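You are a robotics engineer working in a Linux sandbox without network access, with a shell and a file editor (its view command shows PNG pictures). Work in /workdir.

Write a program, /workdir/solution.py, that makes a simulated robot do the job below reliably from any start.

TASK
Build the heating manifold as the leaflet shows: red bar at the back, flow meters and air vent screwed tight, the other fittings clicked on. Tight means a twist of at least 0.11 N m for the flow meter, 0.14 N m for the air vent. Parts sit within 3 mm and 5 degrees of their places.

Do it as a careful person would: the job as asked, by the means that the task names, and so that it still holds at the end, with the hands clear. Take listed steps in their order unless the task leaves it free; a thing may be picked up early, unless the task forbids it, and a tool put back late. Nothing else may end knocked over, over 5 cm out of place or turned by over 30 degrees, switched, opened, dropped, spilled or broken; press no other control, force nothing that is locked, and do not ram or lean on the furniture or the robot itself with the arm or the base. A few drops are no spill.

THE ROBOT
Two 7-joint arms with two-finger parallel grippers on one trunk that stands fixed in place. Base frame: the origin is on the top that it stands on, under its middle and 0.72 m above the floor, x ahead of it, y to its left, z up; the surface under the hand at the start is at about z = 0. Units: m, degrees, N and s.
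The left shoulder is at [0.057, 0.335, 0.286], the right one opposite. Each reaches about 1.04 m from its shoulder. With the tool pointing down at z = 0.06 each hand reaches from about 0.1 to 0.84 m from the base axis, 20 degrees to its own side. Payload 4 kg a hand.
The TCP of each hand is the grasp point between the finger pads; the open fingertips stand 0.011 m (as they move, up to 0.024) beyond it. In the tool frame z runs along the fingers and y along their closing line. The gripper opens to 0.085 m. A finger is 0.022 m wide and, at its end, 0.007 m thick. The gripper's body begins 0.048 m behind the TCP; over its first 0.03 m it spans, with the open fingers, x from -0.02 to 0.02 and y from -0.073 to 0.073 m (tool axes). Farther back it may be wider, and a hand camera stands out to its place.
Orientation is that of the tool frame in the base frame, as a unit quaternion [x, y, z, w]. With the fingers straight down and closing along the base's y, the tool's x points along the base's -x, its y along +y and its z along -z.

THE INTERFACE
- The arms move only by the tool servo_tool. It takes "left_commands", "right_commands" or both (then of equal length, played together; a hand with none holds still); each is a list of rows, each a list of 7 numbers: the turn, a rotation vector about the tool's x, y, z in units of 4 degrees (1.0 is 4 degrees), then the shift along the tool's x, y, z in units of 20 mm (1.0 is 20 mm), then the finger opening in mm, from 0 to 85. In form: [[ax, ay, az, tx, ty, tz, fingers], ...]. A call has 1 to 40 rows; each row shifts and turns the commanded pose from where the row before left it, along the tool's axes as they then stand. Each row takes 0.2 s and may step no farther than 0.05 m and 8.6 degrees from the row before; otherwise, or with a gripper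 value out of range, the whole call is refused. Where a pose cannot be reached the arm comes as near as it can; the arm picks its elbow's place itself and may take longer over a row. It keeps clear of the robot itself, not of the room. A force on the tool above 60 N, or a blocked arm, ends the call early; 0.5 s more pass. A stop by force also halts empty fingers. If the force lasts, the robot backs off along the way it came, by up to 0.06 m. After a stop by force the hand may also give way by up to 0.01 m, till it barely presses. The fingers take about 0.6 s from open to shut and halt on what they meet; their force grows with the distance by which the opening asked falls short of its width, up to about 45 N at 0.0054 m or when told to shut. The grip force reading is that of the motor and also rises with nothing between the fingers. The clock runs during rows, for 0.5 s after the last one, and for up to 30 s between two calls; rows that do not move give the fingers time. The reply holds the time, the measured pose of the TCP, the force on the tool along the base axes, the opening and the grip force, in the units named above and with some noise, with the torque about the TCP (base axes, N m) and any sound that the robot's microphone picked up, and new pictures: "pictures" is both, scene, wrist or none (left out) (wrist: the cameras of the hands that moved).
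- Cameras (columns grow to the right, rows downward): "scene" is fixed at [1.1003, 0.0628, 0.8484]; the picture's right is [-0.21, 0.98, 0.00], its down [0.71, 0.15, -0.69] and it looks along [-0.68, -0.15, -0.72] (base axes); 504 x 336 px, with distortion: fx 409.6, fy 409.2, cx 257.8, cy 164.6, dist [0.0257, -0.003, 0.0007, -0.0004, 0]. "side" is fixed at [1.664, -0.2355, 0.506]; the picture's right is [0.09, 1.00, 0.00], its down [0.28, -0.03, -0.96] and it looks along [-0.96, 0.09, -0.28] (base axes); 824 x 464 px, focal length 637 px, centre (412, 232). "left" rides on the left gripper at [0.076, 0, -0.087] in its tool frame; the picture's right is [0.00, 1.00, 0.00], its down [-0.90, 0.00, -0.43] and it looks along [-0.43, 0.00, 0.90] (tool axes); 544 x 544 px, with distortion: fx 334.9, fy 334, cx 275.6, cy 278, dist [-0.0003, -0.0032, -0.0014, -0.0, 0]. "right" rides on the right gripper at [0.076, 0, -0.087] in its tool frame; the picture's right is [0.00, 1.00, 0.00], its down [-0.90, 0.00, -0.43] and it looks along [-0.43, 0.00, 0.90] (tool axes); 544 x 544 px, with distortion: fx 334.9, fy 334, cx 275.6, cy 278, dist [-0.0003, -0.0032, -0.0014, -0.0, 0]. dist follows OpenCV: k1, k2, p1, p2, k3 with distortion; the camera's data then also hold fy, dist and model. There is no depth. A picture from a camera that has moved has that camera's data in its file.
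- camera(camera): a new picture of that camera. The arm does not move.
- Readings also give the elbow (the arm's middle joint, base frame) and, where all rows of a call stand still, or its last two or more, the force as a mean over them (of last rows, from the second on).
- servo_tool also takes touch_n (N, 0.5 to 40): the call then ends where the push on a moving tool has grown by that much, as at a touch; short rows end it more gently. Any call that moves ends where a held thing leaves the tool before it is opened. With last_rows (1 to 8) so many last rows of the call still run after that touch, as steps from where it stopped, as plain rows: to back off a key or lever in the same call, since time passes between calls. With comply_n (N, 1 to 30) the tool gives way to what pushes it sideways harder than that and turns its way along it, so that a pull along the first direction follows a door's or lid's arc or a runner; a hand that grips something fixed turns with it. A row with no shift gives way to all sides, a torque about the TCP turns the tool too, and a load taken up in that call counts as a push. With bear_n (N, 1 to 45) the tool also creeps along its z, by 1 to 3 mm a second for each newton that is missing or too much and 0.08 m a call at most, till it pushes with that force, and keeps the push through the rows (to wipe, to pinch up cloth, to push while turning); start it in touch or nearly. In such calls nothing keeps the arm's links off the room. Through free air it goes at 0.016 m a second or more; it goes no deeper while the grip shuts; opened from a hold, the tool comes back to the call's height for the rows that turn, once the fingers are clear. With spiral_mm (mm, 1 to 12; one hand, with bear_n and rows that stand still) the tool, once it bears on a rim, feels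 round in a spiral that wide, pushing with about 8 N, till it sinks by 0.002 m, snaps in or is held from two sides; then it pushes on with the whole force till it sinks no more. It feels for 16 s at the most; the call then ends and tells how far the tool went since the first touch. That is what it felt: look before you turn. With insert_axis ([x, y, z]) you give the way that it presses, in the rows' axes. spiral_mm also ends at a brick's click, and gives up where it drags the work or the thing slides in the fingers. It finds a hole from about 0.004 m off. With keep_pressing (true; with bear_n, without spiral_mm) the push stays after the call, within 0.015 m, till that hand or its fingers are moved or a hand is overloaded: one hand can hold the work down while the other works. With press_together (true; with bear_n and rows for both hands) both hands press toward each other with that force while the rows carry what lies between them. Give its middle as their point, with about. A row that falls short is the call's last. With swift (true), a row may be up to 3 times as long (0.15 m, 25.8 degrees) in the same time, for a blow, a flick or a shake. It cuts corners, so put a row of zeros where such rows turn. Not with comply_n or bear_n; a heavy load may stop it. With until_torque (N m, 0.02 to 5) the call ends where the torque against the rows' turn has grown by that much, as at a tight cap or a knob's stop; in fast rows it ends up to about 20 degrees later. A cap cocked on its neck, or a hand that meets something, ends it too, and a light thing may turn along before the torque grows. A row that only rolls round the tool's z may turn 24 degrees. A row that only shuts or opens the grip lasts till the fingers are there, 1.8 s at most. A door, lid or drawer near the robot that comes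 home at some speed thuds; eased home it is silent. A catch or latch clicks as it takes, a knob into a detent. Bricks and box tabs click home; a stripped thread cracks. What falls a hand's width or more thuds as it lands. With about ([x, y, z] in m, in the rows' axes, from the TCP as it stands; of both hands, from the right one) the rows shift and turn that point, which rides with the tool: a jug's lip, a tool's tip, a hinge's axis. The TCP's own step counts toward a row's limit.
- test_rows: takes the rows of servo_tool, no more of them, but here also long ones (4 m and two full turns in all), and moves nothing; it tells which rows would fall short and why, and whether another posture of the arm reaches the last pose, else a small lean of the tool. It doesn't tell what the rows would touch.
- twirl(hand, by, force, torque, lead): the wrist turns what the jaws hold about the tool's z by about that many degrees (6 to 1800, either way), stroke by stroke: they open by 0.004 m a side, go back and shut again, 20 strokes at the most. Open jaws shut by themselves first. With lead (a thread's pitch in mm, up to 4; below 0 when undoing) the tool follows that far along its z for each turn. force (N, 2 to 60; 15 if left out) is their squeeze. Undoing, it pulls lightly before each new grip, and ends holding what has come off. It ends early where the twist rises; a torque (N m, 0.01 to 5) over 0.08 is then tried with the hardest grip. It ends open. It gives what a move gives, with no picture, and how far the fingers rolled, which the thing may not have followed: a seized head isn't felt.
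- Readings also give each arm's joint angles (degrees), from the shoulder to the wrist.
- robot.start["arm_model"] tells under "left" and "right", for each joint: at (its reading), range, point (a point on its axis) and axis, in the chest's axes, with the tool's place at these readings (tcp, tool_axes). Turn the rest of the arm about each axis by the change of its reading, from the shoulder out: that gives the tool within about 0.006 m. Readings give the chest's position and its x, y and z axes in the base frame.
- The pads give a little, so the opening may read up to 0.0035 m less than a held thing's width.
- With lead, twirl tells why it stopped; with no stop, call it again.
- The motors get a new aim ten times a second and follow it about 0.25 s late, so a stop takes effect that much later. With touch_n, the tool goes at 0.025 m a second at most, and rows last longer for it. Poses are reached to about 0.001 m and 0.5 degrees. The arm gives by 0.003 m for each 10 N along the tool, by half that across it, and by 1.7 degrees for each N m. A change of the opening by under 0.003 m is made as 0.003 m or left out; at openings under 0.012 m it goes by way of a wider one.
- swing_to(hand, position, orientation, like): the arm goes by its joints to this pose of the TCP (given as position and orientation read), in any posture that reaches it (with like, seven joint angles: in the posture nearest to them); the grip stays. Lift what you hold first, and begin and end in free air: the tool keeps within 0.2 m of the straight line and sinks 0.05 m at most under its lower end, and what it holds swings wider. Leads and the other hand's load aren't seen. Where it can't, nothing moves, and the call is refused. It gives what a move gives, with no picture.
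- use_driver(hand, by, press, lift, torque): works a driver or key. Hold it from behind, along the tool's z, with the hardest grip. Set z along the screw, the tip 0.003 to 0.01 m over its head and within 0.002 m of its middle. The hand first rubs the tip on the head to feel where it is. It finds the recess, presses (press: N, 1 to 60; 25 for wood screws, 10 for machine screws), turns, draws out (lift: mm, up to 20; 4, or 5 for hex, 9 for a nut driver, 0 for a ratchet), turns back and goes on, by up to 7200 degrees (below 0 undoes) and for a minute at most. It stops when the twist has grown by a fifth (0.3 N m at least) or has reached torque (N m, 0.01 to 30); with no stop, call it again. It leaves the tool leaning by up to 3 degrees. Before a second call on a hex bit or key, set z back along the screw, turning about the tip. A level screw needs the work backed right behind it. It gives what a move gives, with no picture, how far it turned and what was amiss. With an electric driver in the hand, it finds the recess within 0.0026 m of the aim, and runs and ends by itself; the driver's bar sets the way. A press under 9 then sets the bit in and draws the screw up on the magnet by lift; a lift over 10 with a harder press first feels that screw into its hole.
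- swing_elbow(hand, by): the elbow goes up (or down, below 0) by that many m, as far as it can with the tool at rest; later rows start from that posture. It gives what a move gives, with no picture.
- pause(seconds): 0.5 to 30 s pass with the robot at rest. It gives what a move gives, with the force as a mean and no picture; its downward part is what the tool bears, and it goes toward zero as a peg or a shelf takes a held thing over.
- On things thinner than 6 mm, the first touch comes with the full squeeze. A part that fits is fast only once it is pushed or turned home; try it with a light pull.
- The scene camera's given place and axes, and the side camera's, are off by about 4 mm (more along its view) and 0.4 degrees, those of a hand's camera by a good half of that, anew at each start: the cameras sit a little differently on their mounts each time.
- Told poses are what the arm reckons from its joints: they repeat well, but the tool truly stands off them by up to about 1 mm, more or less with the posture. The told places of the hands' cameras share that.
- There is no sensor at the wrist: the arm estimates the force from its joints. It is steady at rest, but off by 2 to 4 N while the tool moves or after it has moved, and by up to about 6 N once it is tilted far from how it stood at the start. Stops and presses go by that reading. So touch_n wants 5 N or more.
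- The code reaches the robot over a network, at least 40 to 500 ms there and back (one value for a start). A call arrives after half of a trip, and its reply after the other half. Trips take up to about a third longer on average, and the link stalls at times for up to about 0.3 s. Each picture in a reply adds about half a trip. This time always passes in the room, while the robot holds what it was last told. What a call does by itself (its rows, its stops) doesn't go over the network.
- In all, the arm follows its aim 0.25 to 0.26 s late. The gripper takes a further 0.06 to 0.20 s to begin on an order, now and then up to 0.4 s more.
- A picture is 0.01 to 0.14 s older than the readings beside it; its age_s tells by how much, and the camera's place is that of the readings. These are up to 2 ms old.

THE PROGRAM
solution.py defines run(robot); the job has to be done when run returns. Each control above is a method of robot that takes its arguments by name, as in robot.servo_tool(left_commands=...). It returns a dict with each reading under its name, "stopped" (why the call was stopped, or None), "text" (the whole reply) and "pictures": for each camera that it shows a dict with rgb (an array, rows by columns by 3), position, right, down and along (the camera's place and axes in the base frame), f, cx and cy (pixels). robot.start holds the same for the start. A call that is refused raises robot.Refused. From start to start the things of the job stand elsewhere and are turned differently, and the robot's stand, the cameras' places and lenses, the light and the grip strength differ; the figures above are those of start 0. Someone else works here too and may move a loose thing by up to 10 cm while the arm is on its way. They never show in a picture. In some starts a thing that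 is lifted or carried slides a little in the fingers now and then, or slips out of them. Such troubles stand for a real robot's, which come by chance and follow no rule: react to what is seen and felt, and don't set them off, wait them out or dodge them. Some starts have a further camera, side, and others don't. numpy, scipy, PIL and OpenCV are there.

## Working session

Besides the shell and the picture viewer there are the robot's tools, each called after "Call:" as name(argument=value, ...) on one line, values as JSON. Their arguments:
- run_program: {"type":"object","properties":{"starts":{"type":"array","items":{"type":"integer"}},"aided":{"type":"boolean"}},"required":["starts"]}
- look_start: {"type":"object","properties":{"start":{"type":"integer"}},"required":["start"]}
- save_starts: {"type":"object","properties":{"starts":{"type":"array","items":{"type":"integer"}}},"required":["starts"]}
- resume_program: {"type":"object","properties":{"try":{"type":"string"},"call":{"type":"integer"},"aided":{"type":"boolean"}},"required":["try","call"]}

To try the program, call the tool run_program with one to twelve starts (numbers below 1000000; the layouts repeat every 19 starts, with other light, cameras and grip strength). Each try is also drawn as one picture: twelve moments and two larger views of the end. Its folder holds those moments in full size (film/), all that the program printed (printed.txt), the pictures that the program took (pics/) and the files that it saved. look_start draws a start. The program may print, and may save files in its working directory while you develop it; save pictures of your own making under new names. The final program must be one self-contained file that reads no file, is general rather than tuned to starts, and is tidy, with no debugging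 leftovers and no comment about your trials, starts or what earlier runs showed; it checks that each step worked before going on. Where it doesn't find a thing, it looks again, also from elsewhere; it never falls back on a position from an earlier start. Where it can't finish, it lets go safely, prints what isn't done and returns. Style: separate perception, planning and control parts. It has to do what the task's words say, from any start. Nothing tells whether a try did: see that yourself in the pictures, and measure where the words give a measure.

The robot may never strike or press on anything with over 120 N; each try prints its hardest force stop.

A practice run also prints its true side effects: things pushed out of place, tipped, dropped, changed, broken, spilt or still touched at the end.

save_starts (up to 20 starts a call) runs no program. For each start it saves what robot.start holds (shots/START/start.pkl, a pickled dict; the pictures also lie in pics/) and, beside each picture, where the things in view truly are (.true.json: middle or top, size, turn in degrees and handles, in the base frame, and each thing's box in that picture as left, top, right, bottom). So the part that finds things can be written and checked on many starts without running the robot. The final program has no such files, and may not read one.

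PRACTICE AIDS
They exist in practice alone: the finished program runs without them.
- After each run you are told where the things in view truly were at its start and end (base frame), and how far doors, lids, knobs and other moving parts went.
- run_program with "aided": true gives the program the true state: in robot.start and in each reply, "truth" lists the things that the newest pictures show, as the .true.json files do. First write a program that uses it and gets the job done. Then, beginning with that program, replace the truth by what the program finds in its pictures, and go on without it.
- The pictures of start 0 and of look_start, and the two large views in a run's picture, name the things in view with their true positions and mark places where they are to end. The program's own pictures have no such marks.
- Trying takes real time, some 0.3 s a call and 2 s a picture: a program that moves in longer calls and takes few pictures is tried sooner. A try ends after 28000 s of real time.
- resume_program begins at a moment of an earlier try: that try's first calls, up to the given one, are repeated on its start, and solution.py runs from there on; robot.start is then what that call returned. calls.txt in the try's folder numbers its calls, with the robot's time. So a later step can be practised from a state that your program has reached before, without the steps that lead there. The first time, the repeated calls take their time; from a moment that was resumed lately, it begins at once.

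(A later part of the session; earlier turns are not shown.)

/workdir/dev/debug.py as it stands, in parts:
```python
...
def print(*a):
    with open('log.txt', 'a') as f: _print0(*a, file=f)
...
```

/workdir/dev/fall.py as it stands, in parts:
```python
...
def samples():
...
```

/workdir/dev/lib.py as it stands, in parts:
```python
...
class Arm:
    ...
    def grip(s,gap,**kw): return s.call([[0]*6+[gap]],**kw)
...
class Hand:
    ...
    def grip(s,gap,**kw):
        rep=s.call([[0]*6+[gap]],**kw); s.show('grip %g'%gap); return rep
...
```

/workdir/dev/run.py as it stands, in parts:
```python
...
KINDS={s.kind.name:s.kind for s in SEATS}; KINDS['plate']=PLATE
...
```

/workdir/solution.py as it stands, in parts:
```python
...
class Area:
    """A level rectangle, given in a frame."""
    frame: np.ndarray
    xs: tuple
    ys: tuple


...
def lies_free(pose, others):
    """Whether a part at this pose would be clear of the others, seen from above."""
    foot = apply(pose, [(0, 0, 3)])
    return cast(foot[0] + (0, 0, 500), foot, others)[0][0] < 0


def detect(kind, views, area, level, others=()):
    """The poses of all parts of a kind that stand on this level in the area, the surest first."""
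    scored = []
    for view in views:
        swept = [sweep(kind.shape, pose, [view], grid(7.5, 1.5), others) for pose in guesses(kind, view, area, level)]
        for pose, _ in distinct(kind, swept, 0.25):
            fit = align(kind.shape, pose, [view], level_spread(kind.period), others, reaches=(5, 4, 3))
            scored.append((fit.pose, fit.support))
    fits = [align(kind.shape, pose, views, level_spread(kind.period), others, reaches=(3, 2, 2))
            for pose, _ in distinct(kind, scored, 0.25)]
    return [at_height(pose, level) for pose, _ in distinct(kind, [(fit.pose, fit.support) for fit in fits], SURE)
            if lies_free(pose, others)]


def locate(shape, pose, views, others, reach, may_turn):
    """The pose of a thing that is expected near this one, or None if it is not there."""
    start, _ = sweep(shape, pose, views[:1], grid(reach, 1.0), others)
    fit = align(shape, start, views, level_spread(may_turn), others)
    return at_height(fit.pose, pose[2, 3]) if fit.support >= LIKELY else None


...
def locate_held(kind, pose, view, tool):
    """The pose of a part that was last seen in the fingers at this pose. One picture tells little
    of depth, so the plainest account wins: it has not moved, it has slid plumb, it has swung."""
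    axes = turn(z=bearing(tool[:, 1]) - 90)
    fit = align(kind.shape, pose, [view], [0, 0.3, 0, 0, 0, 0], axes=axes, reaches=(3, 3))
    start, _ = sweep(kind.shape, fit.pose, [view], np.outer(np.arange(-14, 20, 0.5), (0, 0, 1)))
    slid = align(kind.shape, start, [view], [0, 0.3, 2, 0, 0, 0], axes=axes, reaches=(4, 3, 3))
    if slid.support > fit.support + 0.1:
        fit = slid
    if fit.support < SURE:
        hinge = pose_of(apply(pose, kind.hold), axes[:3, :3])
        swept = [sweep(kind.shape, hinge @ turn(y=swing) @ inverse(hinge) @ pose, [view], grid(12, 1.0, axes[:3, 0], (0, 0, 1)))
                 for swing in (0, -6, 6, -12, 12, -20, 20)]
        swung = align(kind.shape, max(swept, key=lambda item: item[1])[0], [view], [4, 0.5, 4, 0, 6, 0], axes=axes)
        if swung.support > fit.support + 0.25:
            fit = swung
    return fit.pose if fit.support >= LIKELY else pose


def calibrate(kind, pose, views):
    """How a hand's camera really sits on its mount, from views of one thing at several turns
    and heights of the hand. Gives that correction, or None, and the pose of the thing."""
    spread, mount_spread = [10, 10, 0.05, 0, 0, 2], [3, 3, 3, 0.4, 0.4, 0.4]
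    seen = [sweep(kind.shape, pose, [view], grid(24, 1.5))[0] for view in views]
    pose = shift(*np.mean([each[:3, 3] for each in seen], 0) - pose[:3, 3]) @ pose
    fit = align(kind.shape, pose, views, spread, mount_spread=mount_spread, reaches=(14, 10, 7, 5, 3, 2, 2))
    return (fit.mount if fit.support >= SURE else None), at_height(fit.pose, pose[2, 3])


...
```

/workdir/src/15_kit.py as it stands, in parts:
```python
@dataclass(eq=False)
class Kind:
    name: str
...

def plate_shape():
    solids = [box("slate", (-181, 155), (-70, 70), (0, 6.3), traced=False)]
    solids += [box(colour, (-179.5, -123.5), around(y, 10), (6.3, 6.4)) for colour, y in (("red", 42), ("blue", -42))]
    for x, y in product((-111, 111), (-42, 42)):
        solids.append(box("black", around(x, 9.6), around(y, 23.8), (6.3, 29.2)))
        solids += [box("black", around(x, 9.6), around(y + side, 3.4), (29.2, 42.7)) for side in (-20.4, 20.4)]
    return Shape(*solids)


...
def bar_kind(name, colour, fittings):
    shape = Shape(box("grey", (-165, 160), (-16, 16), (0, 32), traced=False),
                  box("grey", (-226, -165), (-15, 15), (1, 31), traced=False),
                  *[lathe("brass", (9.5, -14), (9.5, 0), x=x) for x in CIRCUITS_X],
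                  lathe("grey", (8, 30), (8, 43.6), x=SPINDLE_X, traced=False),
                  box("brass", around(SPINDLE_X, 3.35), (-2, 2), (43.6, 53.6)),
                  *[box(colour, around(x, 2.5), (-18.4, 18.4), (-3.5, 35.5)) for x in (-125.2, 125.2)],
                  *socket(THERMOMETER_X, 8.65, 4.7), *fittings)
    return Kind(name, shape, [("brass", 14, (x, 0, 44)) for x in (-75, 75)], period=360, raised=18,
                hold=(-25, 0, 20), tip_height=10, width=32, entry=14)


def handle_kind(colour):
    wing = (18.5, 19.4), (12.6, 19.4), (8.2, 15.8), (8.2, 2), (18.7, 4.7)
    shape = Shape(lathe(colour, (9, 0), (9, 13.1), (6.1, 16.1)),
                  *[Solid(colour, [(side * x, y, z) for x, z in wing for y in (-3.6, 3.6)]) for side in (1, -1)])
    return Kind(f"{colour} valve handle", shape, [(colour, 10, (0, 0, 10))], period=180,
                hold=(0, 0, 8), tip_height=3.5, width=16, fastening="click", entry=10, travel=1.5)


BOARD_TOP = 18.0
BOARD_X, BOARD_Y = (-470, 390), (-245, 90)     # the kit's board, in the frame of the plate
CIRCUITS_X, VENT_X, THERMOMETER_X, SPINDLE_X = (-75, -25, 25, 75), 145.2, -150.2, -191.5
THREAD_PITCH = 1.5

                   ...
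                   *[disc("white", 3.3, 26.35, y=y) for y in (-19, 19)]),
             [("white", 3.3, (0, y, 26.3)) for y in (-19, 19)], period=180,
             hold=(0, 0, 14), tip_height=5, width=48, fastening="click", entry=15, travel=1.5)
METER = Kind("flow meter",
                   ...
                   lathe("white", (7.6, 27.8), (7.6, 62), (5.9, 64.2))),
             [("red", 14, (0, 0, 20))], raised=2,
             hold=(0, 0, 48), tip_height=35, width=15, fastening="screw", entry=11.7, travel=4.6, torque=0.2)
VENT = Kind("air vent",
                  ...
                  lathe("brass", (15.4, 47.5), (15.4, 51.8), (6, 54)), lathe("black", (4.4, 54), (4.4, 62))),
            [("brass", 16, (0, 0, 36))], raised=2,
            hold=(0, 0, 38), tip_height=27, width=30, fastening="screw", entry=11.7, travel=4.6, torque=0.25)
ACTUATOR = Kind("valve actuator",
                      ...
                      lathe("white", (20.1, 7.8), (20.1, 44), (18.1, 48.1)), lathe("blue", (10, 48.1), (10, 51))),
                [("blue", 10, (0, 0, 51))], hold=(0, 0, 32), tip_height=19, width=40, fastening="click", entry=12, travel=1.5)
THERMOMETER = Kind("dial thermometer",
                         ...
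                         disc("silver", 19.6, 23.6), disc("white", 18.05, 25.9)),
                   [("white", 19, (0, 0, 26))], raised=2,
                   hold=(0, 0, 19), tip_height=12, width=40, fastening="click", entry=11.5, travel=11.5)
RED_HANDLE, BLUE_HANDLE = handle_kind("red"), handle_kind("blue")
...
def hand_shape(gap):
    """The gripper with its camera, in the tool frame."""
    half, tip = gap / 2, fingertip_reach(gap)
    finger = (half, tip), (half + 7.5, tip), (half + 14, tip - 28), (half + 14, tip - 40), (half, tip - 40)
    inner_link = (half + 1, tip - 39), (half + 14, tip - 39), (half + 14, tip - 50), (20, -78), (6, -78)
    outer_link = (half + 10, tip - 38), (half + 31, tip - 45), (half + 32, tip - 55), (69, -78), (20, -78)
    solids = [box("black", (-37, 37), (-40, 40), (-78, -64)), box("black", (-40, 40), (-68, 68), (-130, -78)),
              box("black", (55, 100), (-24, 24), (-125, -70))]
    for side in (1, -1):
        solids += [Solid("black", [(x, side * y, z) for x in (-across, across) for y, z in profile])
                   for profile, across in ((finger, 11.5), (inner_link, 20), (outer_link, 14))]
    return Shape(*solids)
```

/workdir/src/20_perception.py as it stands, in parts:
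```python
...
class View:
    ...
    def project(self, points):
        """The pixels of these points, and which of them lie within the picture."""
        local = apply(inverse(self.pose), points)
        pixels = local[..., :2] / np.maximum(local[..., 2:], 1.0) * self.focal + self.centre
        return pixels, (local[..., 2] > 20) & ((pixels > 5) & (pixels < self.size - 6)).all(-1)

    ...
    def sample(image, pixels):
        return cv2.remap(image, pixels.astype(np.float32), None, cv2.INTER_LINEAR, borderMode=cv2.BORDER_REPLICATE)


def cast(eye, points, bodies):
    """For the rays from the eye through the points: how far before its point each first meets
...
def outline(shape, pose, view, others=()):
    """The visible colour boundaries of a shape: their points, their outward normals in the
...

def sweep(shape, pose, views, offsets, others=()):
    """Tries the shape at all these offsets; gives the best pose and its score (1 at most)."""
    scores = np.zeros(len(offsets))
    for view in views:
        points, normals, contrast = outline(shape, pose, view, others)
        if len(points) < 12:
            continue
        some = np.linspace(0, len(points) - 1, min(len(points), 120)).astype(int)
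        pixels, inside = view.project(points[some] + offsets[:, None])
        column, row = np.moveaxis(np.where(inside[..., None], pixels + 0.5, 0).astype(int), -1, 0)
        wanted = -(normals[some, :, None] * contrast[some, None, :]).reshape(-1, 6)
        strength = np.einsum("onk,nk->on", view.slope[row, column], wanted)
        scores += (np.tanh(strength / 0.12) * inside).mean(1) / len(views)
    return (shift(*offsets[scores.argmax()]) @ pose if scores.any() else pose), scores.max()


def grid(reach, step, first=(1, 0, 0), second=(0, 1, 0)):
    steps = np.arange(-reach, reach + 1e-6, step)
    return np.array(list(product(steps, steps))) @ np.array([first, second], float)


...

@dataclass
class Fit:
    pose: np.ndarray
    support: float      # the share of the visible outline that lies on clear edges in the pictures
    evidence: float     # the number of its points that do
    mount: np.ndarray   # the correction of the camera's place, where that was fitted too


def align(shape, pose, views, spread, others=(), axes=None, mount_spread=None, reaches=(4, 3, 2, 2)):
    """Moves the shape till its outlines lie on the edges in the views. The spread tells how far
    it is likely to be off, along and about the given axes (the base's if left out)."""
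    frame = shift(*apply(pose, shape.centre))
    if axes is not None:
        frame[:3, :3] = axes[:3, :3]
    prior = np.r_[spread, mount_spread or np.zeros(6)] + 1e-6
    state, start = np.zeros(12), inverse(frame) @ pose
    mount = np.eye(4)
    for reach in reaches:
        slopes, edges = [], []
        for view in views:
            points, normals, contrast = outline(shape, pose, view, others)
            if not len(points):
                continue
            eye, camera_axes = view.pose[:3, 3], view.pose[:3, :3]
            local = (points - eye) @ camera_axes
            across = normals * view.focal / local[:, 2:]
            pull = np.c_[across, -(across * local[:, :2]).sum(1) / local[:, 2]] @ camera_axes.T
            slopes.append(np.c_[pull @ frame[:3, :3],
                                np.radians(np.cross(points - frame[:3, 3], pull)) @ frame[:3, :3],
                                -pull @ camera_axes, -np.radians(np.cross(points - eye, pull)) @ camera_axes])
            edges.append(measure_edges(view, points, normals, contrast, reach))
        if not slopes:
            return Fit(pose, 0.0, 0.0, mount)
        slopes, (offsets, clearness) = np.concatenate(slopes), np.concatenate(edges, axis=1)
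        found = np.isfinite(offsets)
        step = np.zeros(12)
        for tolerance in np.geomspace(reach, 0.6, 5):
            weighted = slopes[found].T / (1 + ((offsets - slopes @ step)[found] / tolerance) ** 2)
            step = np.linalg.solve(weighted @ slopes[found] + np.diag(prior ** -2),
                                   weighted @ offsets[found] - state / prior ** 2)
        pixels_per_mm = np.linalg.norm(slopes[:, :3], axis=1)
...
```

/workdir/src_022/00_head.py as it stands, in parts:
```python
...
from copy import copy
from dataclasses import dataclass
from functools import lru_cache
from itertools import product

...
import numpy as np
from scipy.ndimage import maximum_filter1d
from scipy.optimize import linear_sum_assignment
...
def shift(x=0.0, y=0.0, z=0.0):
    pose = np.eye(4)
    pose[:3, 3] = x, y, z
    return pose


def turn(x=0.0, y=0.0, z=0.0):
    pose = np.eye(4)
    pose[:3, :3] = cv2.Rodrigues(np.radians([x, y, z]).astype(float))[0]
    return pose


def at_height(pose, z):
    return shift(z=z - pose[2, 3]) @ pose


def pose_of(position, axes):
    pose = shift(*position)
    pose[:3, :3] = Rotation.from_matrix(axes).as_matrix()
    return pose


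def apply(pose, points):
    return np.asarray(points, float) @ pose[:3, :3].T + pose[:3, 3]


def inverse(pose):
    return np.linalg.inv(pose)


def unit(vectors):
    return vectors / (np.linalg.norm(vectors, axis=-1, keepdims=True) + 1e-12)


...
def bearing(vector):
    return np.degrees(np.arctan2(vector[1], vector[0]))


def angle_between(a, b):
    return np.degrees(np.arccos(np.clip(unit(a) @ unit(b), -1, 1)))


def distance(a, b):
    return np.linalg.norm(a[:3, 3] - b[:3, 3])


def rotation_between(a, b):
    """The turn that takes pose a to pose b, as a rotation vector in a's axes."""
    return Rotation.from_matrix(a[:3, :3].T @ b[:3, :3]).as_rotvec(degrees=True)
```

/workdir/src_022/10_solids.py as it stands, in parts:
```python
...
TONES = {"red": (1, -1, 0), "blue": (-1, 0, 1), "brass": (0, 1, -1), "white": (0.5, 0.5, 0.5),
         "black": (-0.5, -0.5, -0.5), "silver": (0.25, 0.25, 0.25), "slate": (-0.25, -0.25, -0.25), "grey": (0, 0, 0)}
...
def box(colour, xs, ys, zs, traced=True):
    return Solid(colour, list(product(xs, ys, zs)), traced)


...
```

```bash
cd /workdir && python - <<'E'
p='src/00_head.py'; s=open(p).read()
s=s.replace('''def angle_between(a, b):
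    return np.degrees(np.arccos(np.clip(unit(a) @ unit(b), -1, 1)))
''','''def tilt(pose):
    """How far the z axis of a pose is off the vertical, pointing up."""
    return np.degrees(np.arccos(np.clip(pose[2, 2], -1, 1)))
''')
s=s.rstrip('\n')+'''


def coincide(a, b, length, angle):
    return distance(a, b) < length and np.linalg.norm(rotation_between(a, b)) < angle


'''
s=s.replace("from dataclasses import dataclass\n","from dataclasses import dataclass, replace\n").replace("from itertools import product","from itertools import islice, product").replace("import maximum_filter1d","import maximum_filter, maximum_filter1d")
open(p,'w').write(s)

p='src/15_kit.py'; s=open(p).read()
a=s.index('@dataclass(eq=False)\nclass Kind'); b=s.index('def plate_shape')
s=s[:a]+'''@dataclass
class Grip:
    middle: tuple              # the middle of where the pads hold a part
    lowest: float              # how low the fingertips go on it
    width: float               # its width between the pads
    yaw: int = 0               # 0 if they close along its y, 90 if along its x


@dataclass(eq=False)
class Kind:
    name: str
    shape: Shape
    marks: list                # one or two patches to spot it by: (colour, radius, place)
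    grip: Grip = None
    period: int = 0            # it looks the same after this turn about z; 0 if it is round
    raised: float = 0.0        # the height of its origin over the board, as it comes in the kit
    fastening: str = "rest"    # rest, click or screw
    entry: float = 0.0         # how far it sinks from the rim of its seat till it is home
    travel: float = 0.0        # how much of that takes pushing or turning
    torque: float = 0.0        # N m to tighten it with
    fallen_marks: list = None  # what to spot it by once it has fallen over, if not its marks
    fallen_grip: Grip = None   # how to take it then: along the axis that it tips about

    def __post_init__(self):
        self.fallen_marks = self.fallen_marks or self.marks
        self.fallen_grip = self.fallen_grip or self.grip


'''+s[b:]
s=s.replace('''    return Kind(name, shape, [("brass", 14, (x, 0, 44)) for x in (-75, 75)], period=360, raised=18,
                hold=(-25, 0, 20), tip_height=10, width=32, entry=14)
''','''    return Kind(name, shape, [("brass", 14, (x, 0, 44)) for x in (-75, 75)], Grip((-25, 0, 20), 10, 32),
                period=360, raised=18, entry=14,
                fallen_marks=[(colour, 10, (x, 0, 16)) for x in (-125.2, 125.2)],
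                fallen_grip=Grip((-25, 0, 40), 33, 24, yaw=90))
''')
s=s.replace('''[(colour, 10, (0, 0, 10))], period=180,
                hold=(0, 0, 8), tip_height=3.5, width=16, fastening="click", entry=10, travel=1.5)''','''[(colour, 10, (0, 0, 10))], Grip((0, 0, 8), 3.5, 16),
                period=180, fastening="click", entry=10, travel=1.5, fallen_grip=Grip((0, 0, 12), 2, 37.5, yaw=90))''')
s=s.replace('''for y in (-19, 19)], period=180,
             hold=(0, 0, 14), tip_height=5, width=48, fastening="click", entry=15, travel=1.5)''','''for y in (-19, 19)], Grip((0, 0, 14), 5, 48),
             period=180, fastening="click", entry=15, travel=1.5, fallen_marks=[("black", 12, (0, 0, 18))])''')
s=s.replace('''[("red", 14, (0, 0, 20))], raised=2,
             hold=(0, 0, 48), tip_height=35, width=15, fastening="screw", entry=11.7, travel=4.6, torque=0.2)''','''[("red", 14, (0, 0, 20))], Grip((0, 0, 48), 35, 15),
             raised=2, fastening="screw", entry=11.7, travel=4.6, torque=0.2, fallen_grip=Grip((0, 0, 19), 4, 27.5))''')
s=s.replace('''[("brass", 16, (0, 0, 36))], raised=2,
            hold=(0, 0, 38), tip_height=27, width=30, fastening="screw", entry=11.7, travel=4.6, torque=0.25)''','''[("brass", 16, (0, 0, 36))], Grip((0, 0, 38), 27, 30),
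            raised=2, fastening="screw", entry=11.7, travel=4.6, torque=0.25, fallen_grip=Grip((0, 0, 30), 10, 29))''')
s=s.replace('''[("blue", 10, (0, 0, 51))], hold=(0, 0, 32), tip_height=19, width=40, fastening="click", entry=12, travel=1.5)''','''[("blue", 10, (0, 0, 51))], Grip((0, 0, 32), 19, 40), fastening="click", entry=12, travel=1.5,
                fallen_marks=[("white", 20, (0, 0, 26))], fallen_grip=Grip((0, 0, 26), 8, 40))''')
s=s.replace('''[("white", 19, (0, 0, 26))], raised=2,
                   hold=(0, 0, 19), tip_height=12, width=40, fastening="click", entry=11.5, travel=11.5)''','''[("white", 19, (0, 0, 26))], Grip((0, 0, 19), 14, 40),
                   raised=2, fastening="click", entry=11.5, travel=11.5, fallen_grip=Grip((0, 0, 18), 4, 40))''')
s=s.replace('''BOARD_X, BOARD_Y = (-470, 390), (-245, 90)     # the kit's board, in the frame of the plate
''','''BOARD_X, BOARD_Y = (-470, 390), (-245, 90)     # the kit's board, in the frame of the plate
BOARD = box("grey", BOARD_X, BOARD_Y, (0, BOARD_TOP), traced=False)
''')
s=s.replace('"""The gripper with its camera, in the tool frame."""','"""The gripper with its camera and the wrist, in the tool frame."""')
s=s.replace('''box("black", (55, 100), (-24, 24), (-125, -70))]''','''box("black", (55, 100), (-24, 24), (-125, -70)), box("white", (-46, 46), (-46, 46), (-330, -130))]''')
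open(p,'w').write(s)

p='src/20_perception.py'; s=open(p).read()
a=s.index('@dataclass\nclass Fit'); b=s.index('def align(')
s=s[:a]+s[b:]
a=s.index('def sweep('); b=s.index('def grid(')
s=s[:a]+'''@dataclass
class Fit:
    pose: np.ndarray
    support: float = 0.0        # the share of the visible outline that lies on clear edges in the pictures
    evidence: float = 0.0       # the number of its points that do
    mount: np.ndarray = None    # the correction of the camera's place, where that was fitted too

    @property
    def merit(self):
        """Tells between rival accounts of one thing, of which some explain only a part of it."""
        return self.support * self.evidence


def sweep(shape, pose, views, offsets, others=()):
    """Tries the shape at all these offsets and gives the best."""
    scores, count = np.zeros(len(offsets)), 0
    for view in views:
        points, normals, contrast = outline(shape, pose, view, others)
        if len(points) < 12:
            continue
        some = np.linspace(0, len(points) - 1, min(len(points), 120)).astype(int)
        pixels, inside = view.project(points[some] + offsets[:, None])
        column, row = np.moveaxis(np.where(inside[..., None], pixels + 0.5, 0).astype(int), -1, 0)
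        wanted = -(normals[some, :, None] * contrast[some, None, :]).reshape(-1, 6)
        strength = np.einsum("onk,nk->on", view.slope[row, column], wanted)
        scores += (np.tanh(strength / 0.12) * inside).mean(1) * len(points)
        count += len(points)
    return Fit(shift(*offsets[scores.argmax()]) @ pose, scores.max() / count, scores.max()) if count else Fit(pose)


'''+s[b:]
s=s.replace("return Fit(pose, 0.0, 0.0, mount)","return Fit(pose)")
open(p,'w').write(s)
E
cat > src/25_detect.py <<'E'
LIKELY = 0.27   # the support from which a part is believed to be where it is expected
SURE = 0.4      # the same for a part that stands anywhere
CLEAR = 0.5     # the same for a part that may lie in any way


@dataclass
class Area:
    """A level rectangle, given in a frame."""
    frame: np.ndarray
    xs: tuple
    ys: tuple

    def points(self, step, height):
        x, y = np.meshgrid(np.arange(*self.xs, step), np.arange(*self.ys, step))
        return apply(at_height(self.frame, height), np.stack([x, y, np.zeros_like(x)], -1))


def spots(view, area, colour, radius, height, count, known=()):
    """The places in the area that look most like a patch of this colour at this height,
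    but for those that belong to known bodies."""
    step = max(1.0, radius / 5)
    points = area.points(step, height)
    pixels, inside = view.project(points)
    tone = view.sample(view.log @ np.float32(TONES[colour]), pixels)
    inner, outer = (cv2.GaussianBlur(tone, (0, 0), share * radius / step) for share in (0.5, 1.3))
    strength = (inner - outer) * inside
    peaks = (strength == maximum_filter(strength, 5)) & (strength > 0.03)
    points = points[peaks][np.argsort(-strength[peaks])]
    return points[(cast(view.pose[:3, 3], points, known)[1] != TONES[colour]).any(1)][:count]


def guesses(marks, view, area, level, count, known=()):
    """Poses of a part standing on this level that would put its marks on patches of colour in view."""
    found = [spots(view, area, colour, radius, level + place[2], count, known) for colour, radius, place in marks]
    places = np.array([place for _, _, place in marks], float)
    if len(places) == 1:
        return [shift(*spot) @ turn(z=bearing(area.frame[:, 0])) @ shift(*-places[0]) for spot in found[0]]
    span = places[1] - places[0]
    return [shift(*(a + b) / 2) @ turn(z=bearing(b - a) - bearing(span)) @ shift(*-places.mean(0))
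            for a, b in product(*found) if abs(np.linalg.norm(b - a) / np.linalg.norm(span) - 1) < 0.12]


def overlap(shape, a, b):
    return distance(a @ shift(z=shape.centre[2]), b @ shift(z=shape.centre[2])) < 14


def distinct(shape, fits, least):
    """The fits with at least this support, the best first, without near repeats."""
    kept = []
    for fit in sorted(fits, key=lambda fit: -fit.support):
        if fit.support >= least and not any(overlap(shape, fit.pose, other.pose) for other in kept):
            kept.append(fit)
    return kept


def level_spread(may_turn):
    return [5, 5, 0.3, 0, 0, 8 if may_turn else 0]


def lies_free(pose, others):
    """Whether a part at this pose would be clear of the others, seen from above."""
    foot = apply(pose, [(0, 0, 3)])
    return cast(foot[0] + (0, 0, 500), foot, others)[0][0] < 0


def detect(kind, views, area, level, others=()):
    """The poses of all parts of a kind that stand on this level in the area, the surest first."""
    shape, spread, fits = kind.shape, level_spread(kind.period), []
    yaws = range(0, kind.period, 15) if kind.period and len(kind.marks) == 1 else [0]
    for view in views:
        swept = [sweep(shape, pose @ turn(z=yaw), [view], grid(7.5, 1.5), others)
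                 for pose, yaw in product(guesses(kind.marks, view, area, level, 28), yaws)]
        fits += [align(shape, fit.pose, [view], spread, others, reaches=(5, 4, 3))
                 for fit in distinct(shape, swept, 0.25)]
    fits = [align(shape, fit.pose, views, spread, others, reaches=(3, 2, 2)) for fit in distinct(shape, fits, 0.25)]
    return [at_height(fit.pose, level) for fit in distinct(shape, fits, SURE) if lies_free(fit.pose, others)]


def best_attitude(kind, pose, views, others=()):
    """Tips and turns a part about its marks in every way, and gives the fit that explains most."""
    pivot = shift(*np.mean([place for _, _, place in kind.fallen_marks], 0))
    hinge = turn(z=kind.fallen_grip.yaw)[:3, 1]
    middle, swept = shift(*(pose @ pivot)[:3, 3]) @ turn(z=bearing(pose[:, 0])), []
    for tip in range(-165 if kind.period == 360 else 0, 181, 15):
        turns = 2 if len(kind.fallen_marks) == 2 else 24 if kind.period else 1 + int(23 * np.sin(np.radians(tip)))
        swept += [sweep(kind.shape, middle @ turn(z=360 * k / turns) @ turn(*tip * hinge) @ inverse(pivot),
                        views, grid(7.5, 1.5)) for k in range(turns)]
    fits = [align(kind.shape, fit.pose, views, [5, 5, 5, 10, 10, 10], others, reaches=(5, 4, 3, 2, 2))
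            for fit in sorted(swept, key=lambda fit: -fit.evidence)[:3 * len(views)]]
    return max(fits, key=lambda fit: fit.merit)


def settled(kind, pose):
    """The pose without a tilt that is too slight to be real. A round part gets a level y axis."""
    if tilt(pose) < 3:
        centre = kind.shape.centre
        return shift(*apply(pose, centre)) @ turn(z=bearing(pose[:, 0])) @ shift(*-centre)
    return pose if kind.period else pose @ turn(z=bearing(pose[2]))


def detect_fallen(kind, views, area, others):
    """Fits of parts of a kind that lie in any way and at any height in the area, the best first."""
    shape, rough, fits = kind.shape, [], []

    def nearest_views(pose):
        middle = apply(pose, shape.centre)
        return sorted(views, key=lambda view: -unit(middle - view.pose[:3, 3]) @ view.pose[:3, 2])[:3]

    def is_new(pose):
        return not any(other is shape and overlap(shape, pose, place) for other, place in others)

    for view in views:
        for pose in guesses(kind.fallen_marks, view, area, BOARD_TOP, 8, [*others, *view.blockers]):
            pose = best_attitude(kind, pose, [view]).pose
            depths = np.outer(np.arange(-60, 40, 1.5), unit(apply(pose, shape.centre) - view.pose[:3, 3]))
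            rough.append(sweep(shape, pose, nearest_views(pose), depths))
    rough = [fit for fit in distinct(shape, rough, 0.1) if is_new(fit.pose)]
    for start in sorted(rough, key=lambda fit: -fit.merit)[:6]:
        fit = best_attitude(kind, start.pose, nearest_views(start.pose), others)
        if fit.support >= CLEAR and is_new(fit.pose):
            fits.append(replace(fit, pose=settled(kind, fit.pose)))
    return sorted(fits, key=lambda fit: -fit.merit)


def bare_spots(views, area, others):
    """A few places in the area round which the views show nothing but the plain board."""
    points = area.points(4, BOARD_TOP)
    clutter = np.full(points.shape[:2], np.inf)
    for view in views:
        pixels, inside = view.project(points)
        hidden = cast(view.pose[:3, 3], points.reshape(-1, 3), [*others, *view.blockers])[0] > 0
        edges = view.sample(np.linalg.norm(view.slope, axis=2), pixels)
        edges[~inside | hidden.reshape(inside.shape)] = np.inf
        clutter = np.minimum(clutter, maximum_filter(edges, 17, mode="constant", cval=np.inf))
    found = []
    for point in points[clutter < 0.06][np.argsort(clutter[clutter < 0.06])]:
        if all(np.linalg.norm(point - other) > 60 for other in found):
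            found.append(point)
    return found[:6]


def locate(shape, pose, views, others, reach, may_turn):
    """The pose of a thing that is expected near this one, or None if it is not there."""
    start = sweep(shape, pose, views[:1], grid(reach, 1.0), others)
    fit = align(shape, start.pose, views, level_spread(may_turn), others)
    return at_height(fit.pose, pose[2, 3]) if fit.support >= LIKELY else None


def locate_gripped(kind, pose, view):
    """The pose of a part that the closing fingers have pushed a little."""
    fit = align(kind.shape, pose, [view], [1.5, 1.5, 0, 0, 0, 0.3 * bool(kind.period)], reaches=(6, 4, 3, 3))
    return fit.pose if fit.support >= LIKELY else pose


def locate_held(shape, pose, grip, view, tool):
    """The pose of a part that was last seen in the fingers at this pose. One picture tells little
    of depth, so the plainest account wins: it has not moved, it has slid plumb, it has swung."""
    axes = turn(z=bearing(tool[:, 1]) - 90)
    fit = align(shape, pose, [view], [0, 0.3, 0, 0, 0, 0], axes=axes, reaches=(3, 3))
    start = sweep(shape, fit.pose, [view], np.outer(np.arange(-14, 20, 0.5), (0, 0, 1)))
    slid = align(shape, start.pose, [view], [0, 0.3, 2, 0, 0, 0], axes=axes, reaches=(4, 3, 3))
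    if slid.support > fit.support + 0.1:
        fit = slid
    if fit.support < SURE:
        hinge = pose_of(apply(pose, grip.middle), axes[:3, :3])
        swings = np.arange(-90, 91, 6) if grip.yaw else np.arange(-18, 19, 6)
        swept = [sweep(shape, hinge @ turn(y=swing) @ inverse(hinge) @ pose, [view],
                       grid(12, 1.0, axes[:3, 0], (0, 0, 1))) for swing in swings]
        start = max(swept, key=lambda fit: fit.merit)
        swung = align(shape, start.pose, [view], [4, 0.5, 4, 0, 6, 0], axes=axes)
        if swung.support > fit.support + 0.25:
            fit = swung
    return fit.pose if fit.support >= LIKELY else pose


def calibrate(shape, pose, views):
    """How a hand's camera really sits on its mount, from views of one thing at several turns
    and heights of the hand. Gives that correction, or None, and the pose of the thing."""
    spread, mount_spread = [10, 10, 0.05, 0, 0, 2], [3, 3, 3, 0.4, 0.4, 0.4]
    seen = [sweep(shape, pose, [view], grid(24, 1.5)).pose[:3, 3] for view in views]
    start = shift(*np.mean(seen, 0) - pose[:3, 3]) @ pose
    fit = align(shape, start, views, spread, mount_spread=mount_spread, reaches=(14, 10, 7, 5, 3, 2, 2))
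    return (fit.mount, at_height(fit.pose, pose[2, 3])) if fit.support >= SURE else (None, pose)


E
cat > dev/fall2.py <<'E'
exec(open('/workdir/dev/fall.py').read())
res={}
part=int(sys.argv[1])
for n,(rn,k,R,d,T) in enumerate(samples()):
    if n%2!=part: continue
    kind=KINDS[d['kind']]; views=[R.view(d['first']+i) for i in range(3)]
    others=[(KINDS[n].shape,p) for n,p in d['parts']]
    t=time.time(); CLEAR=0.3
    fits=detect_fallen(kind,views,Area(R.F,(-590,510),(-300,210)),others)
    res[rn,k]=([(f.pose,0,f.support,f.evidence) for f in fits],T,time.time()-t)
    pickle.dump(res,open(f'/workdir/v/fall{part}.pkl','wb'))
print('mean time',np.mean([r[2] for r in res.values()]))
E
export OMP_NUM_THREADS=1 OPENBLAS_NUM_THREADS=1; (python dev/fall2.py 0 & python dev/fall2.py 1; wait) > v/fall.out 2>&1; tail -5 v/fall.out; python dev/fall3.py
```

```text
Still running in the background as job /tmp/bash_jobs.1000/1a53e33363d8 (pid 6565).
```

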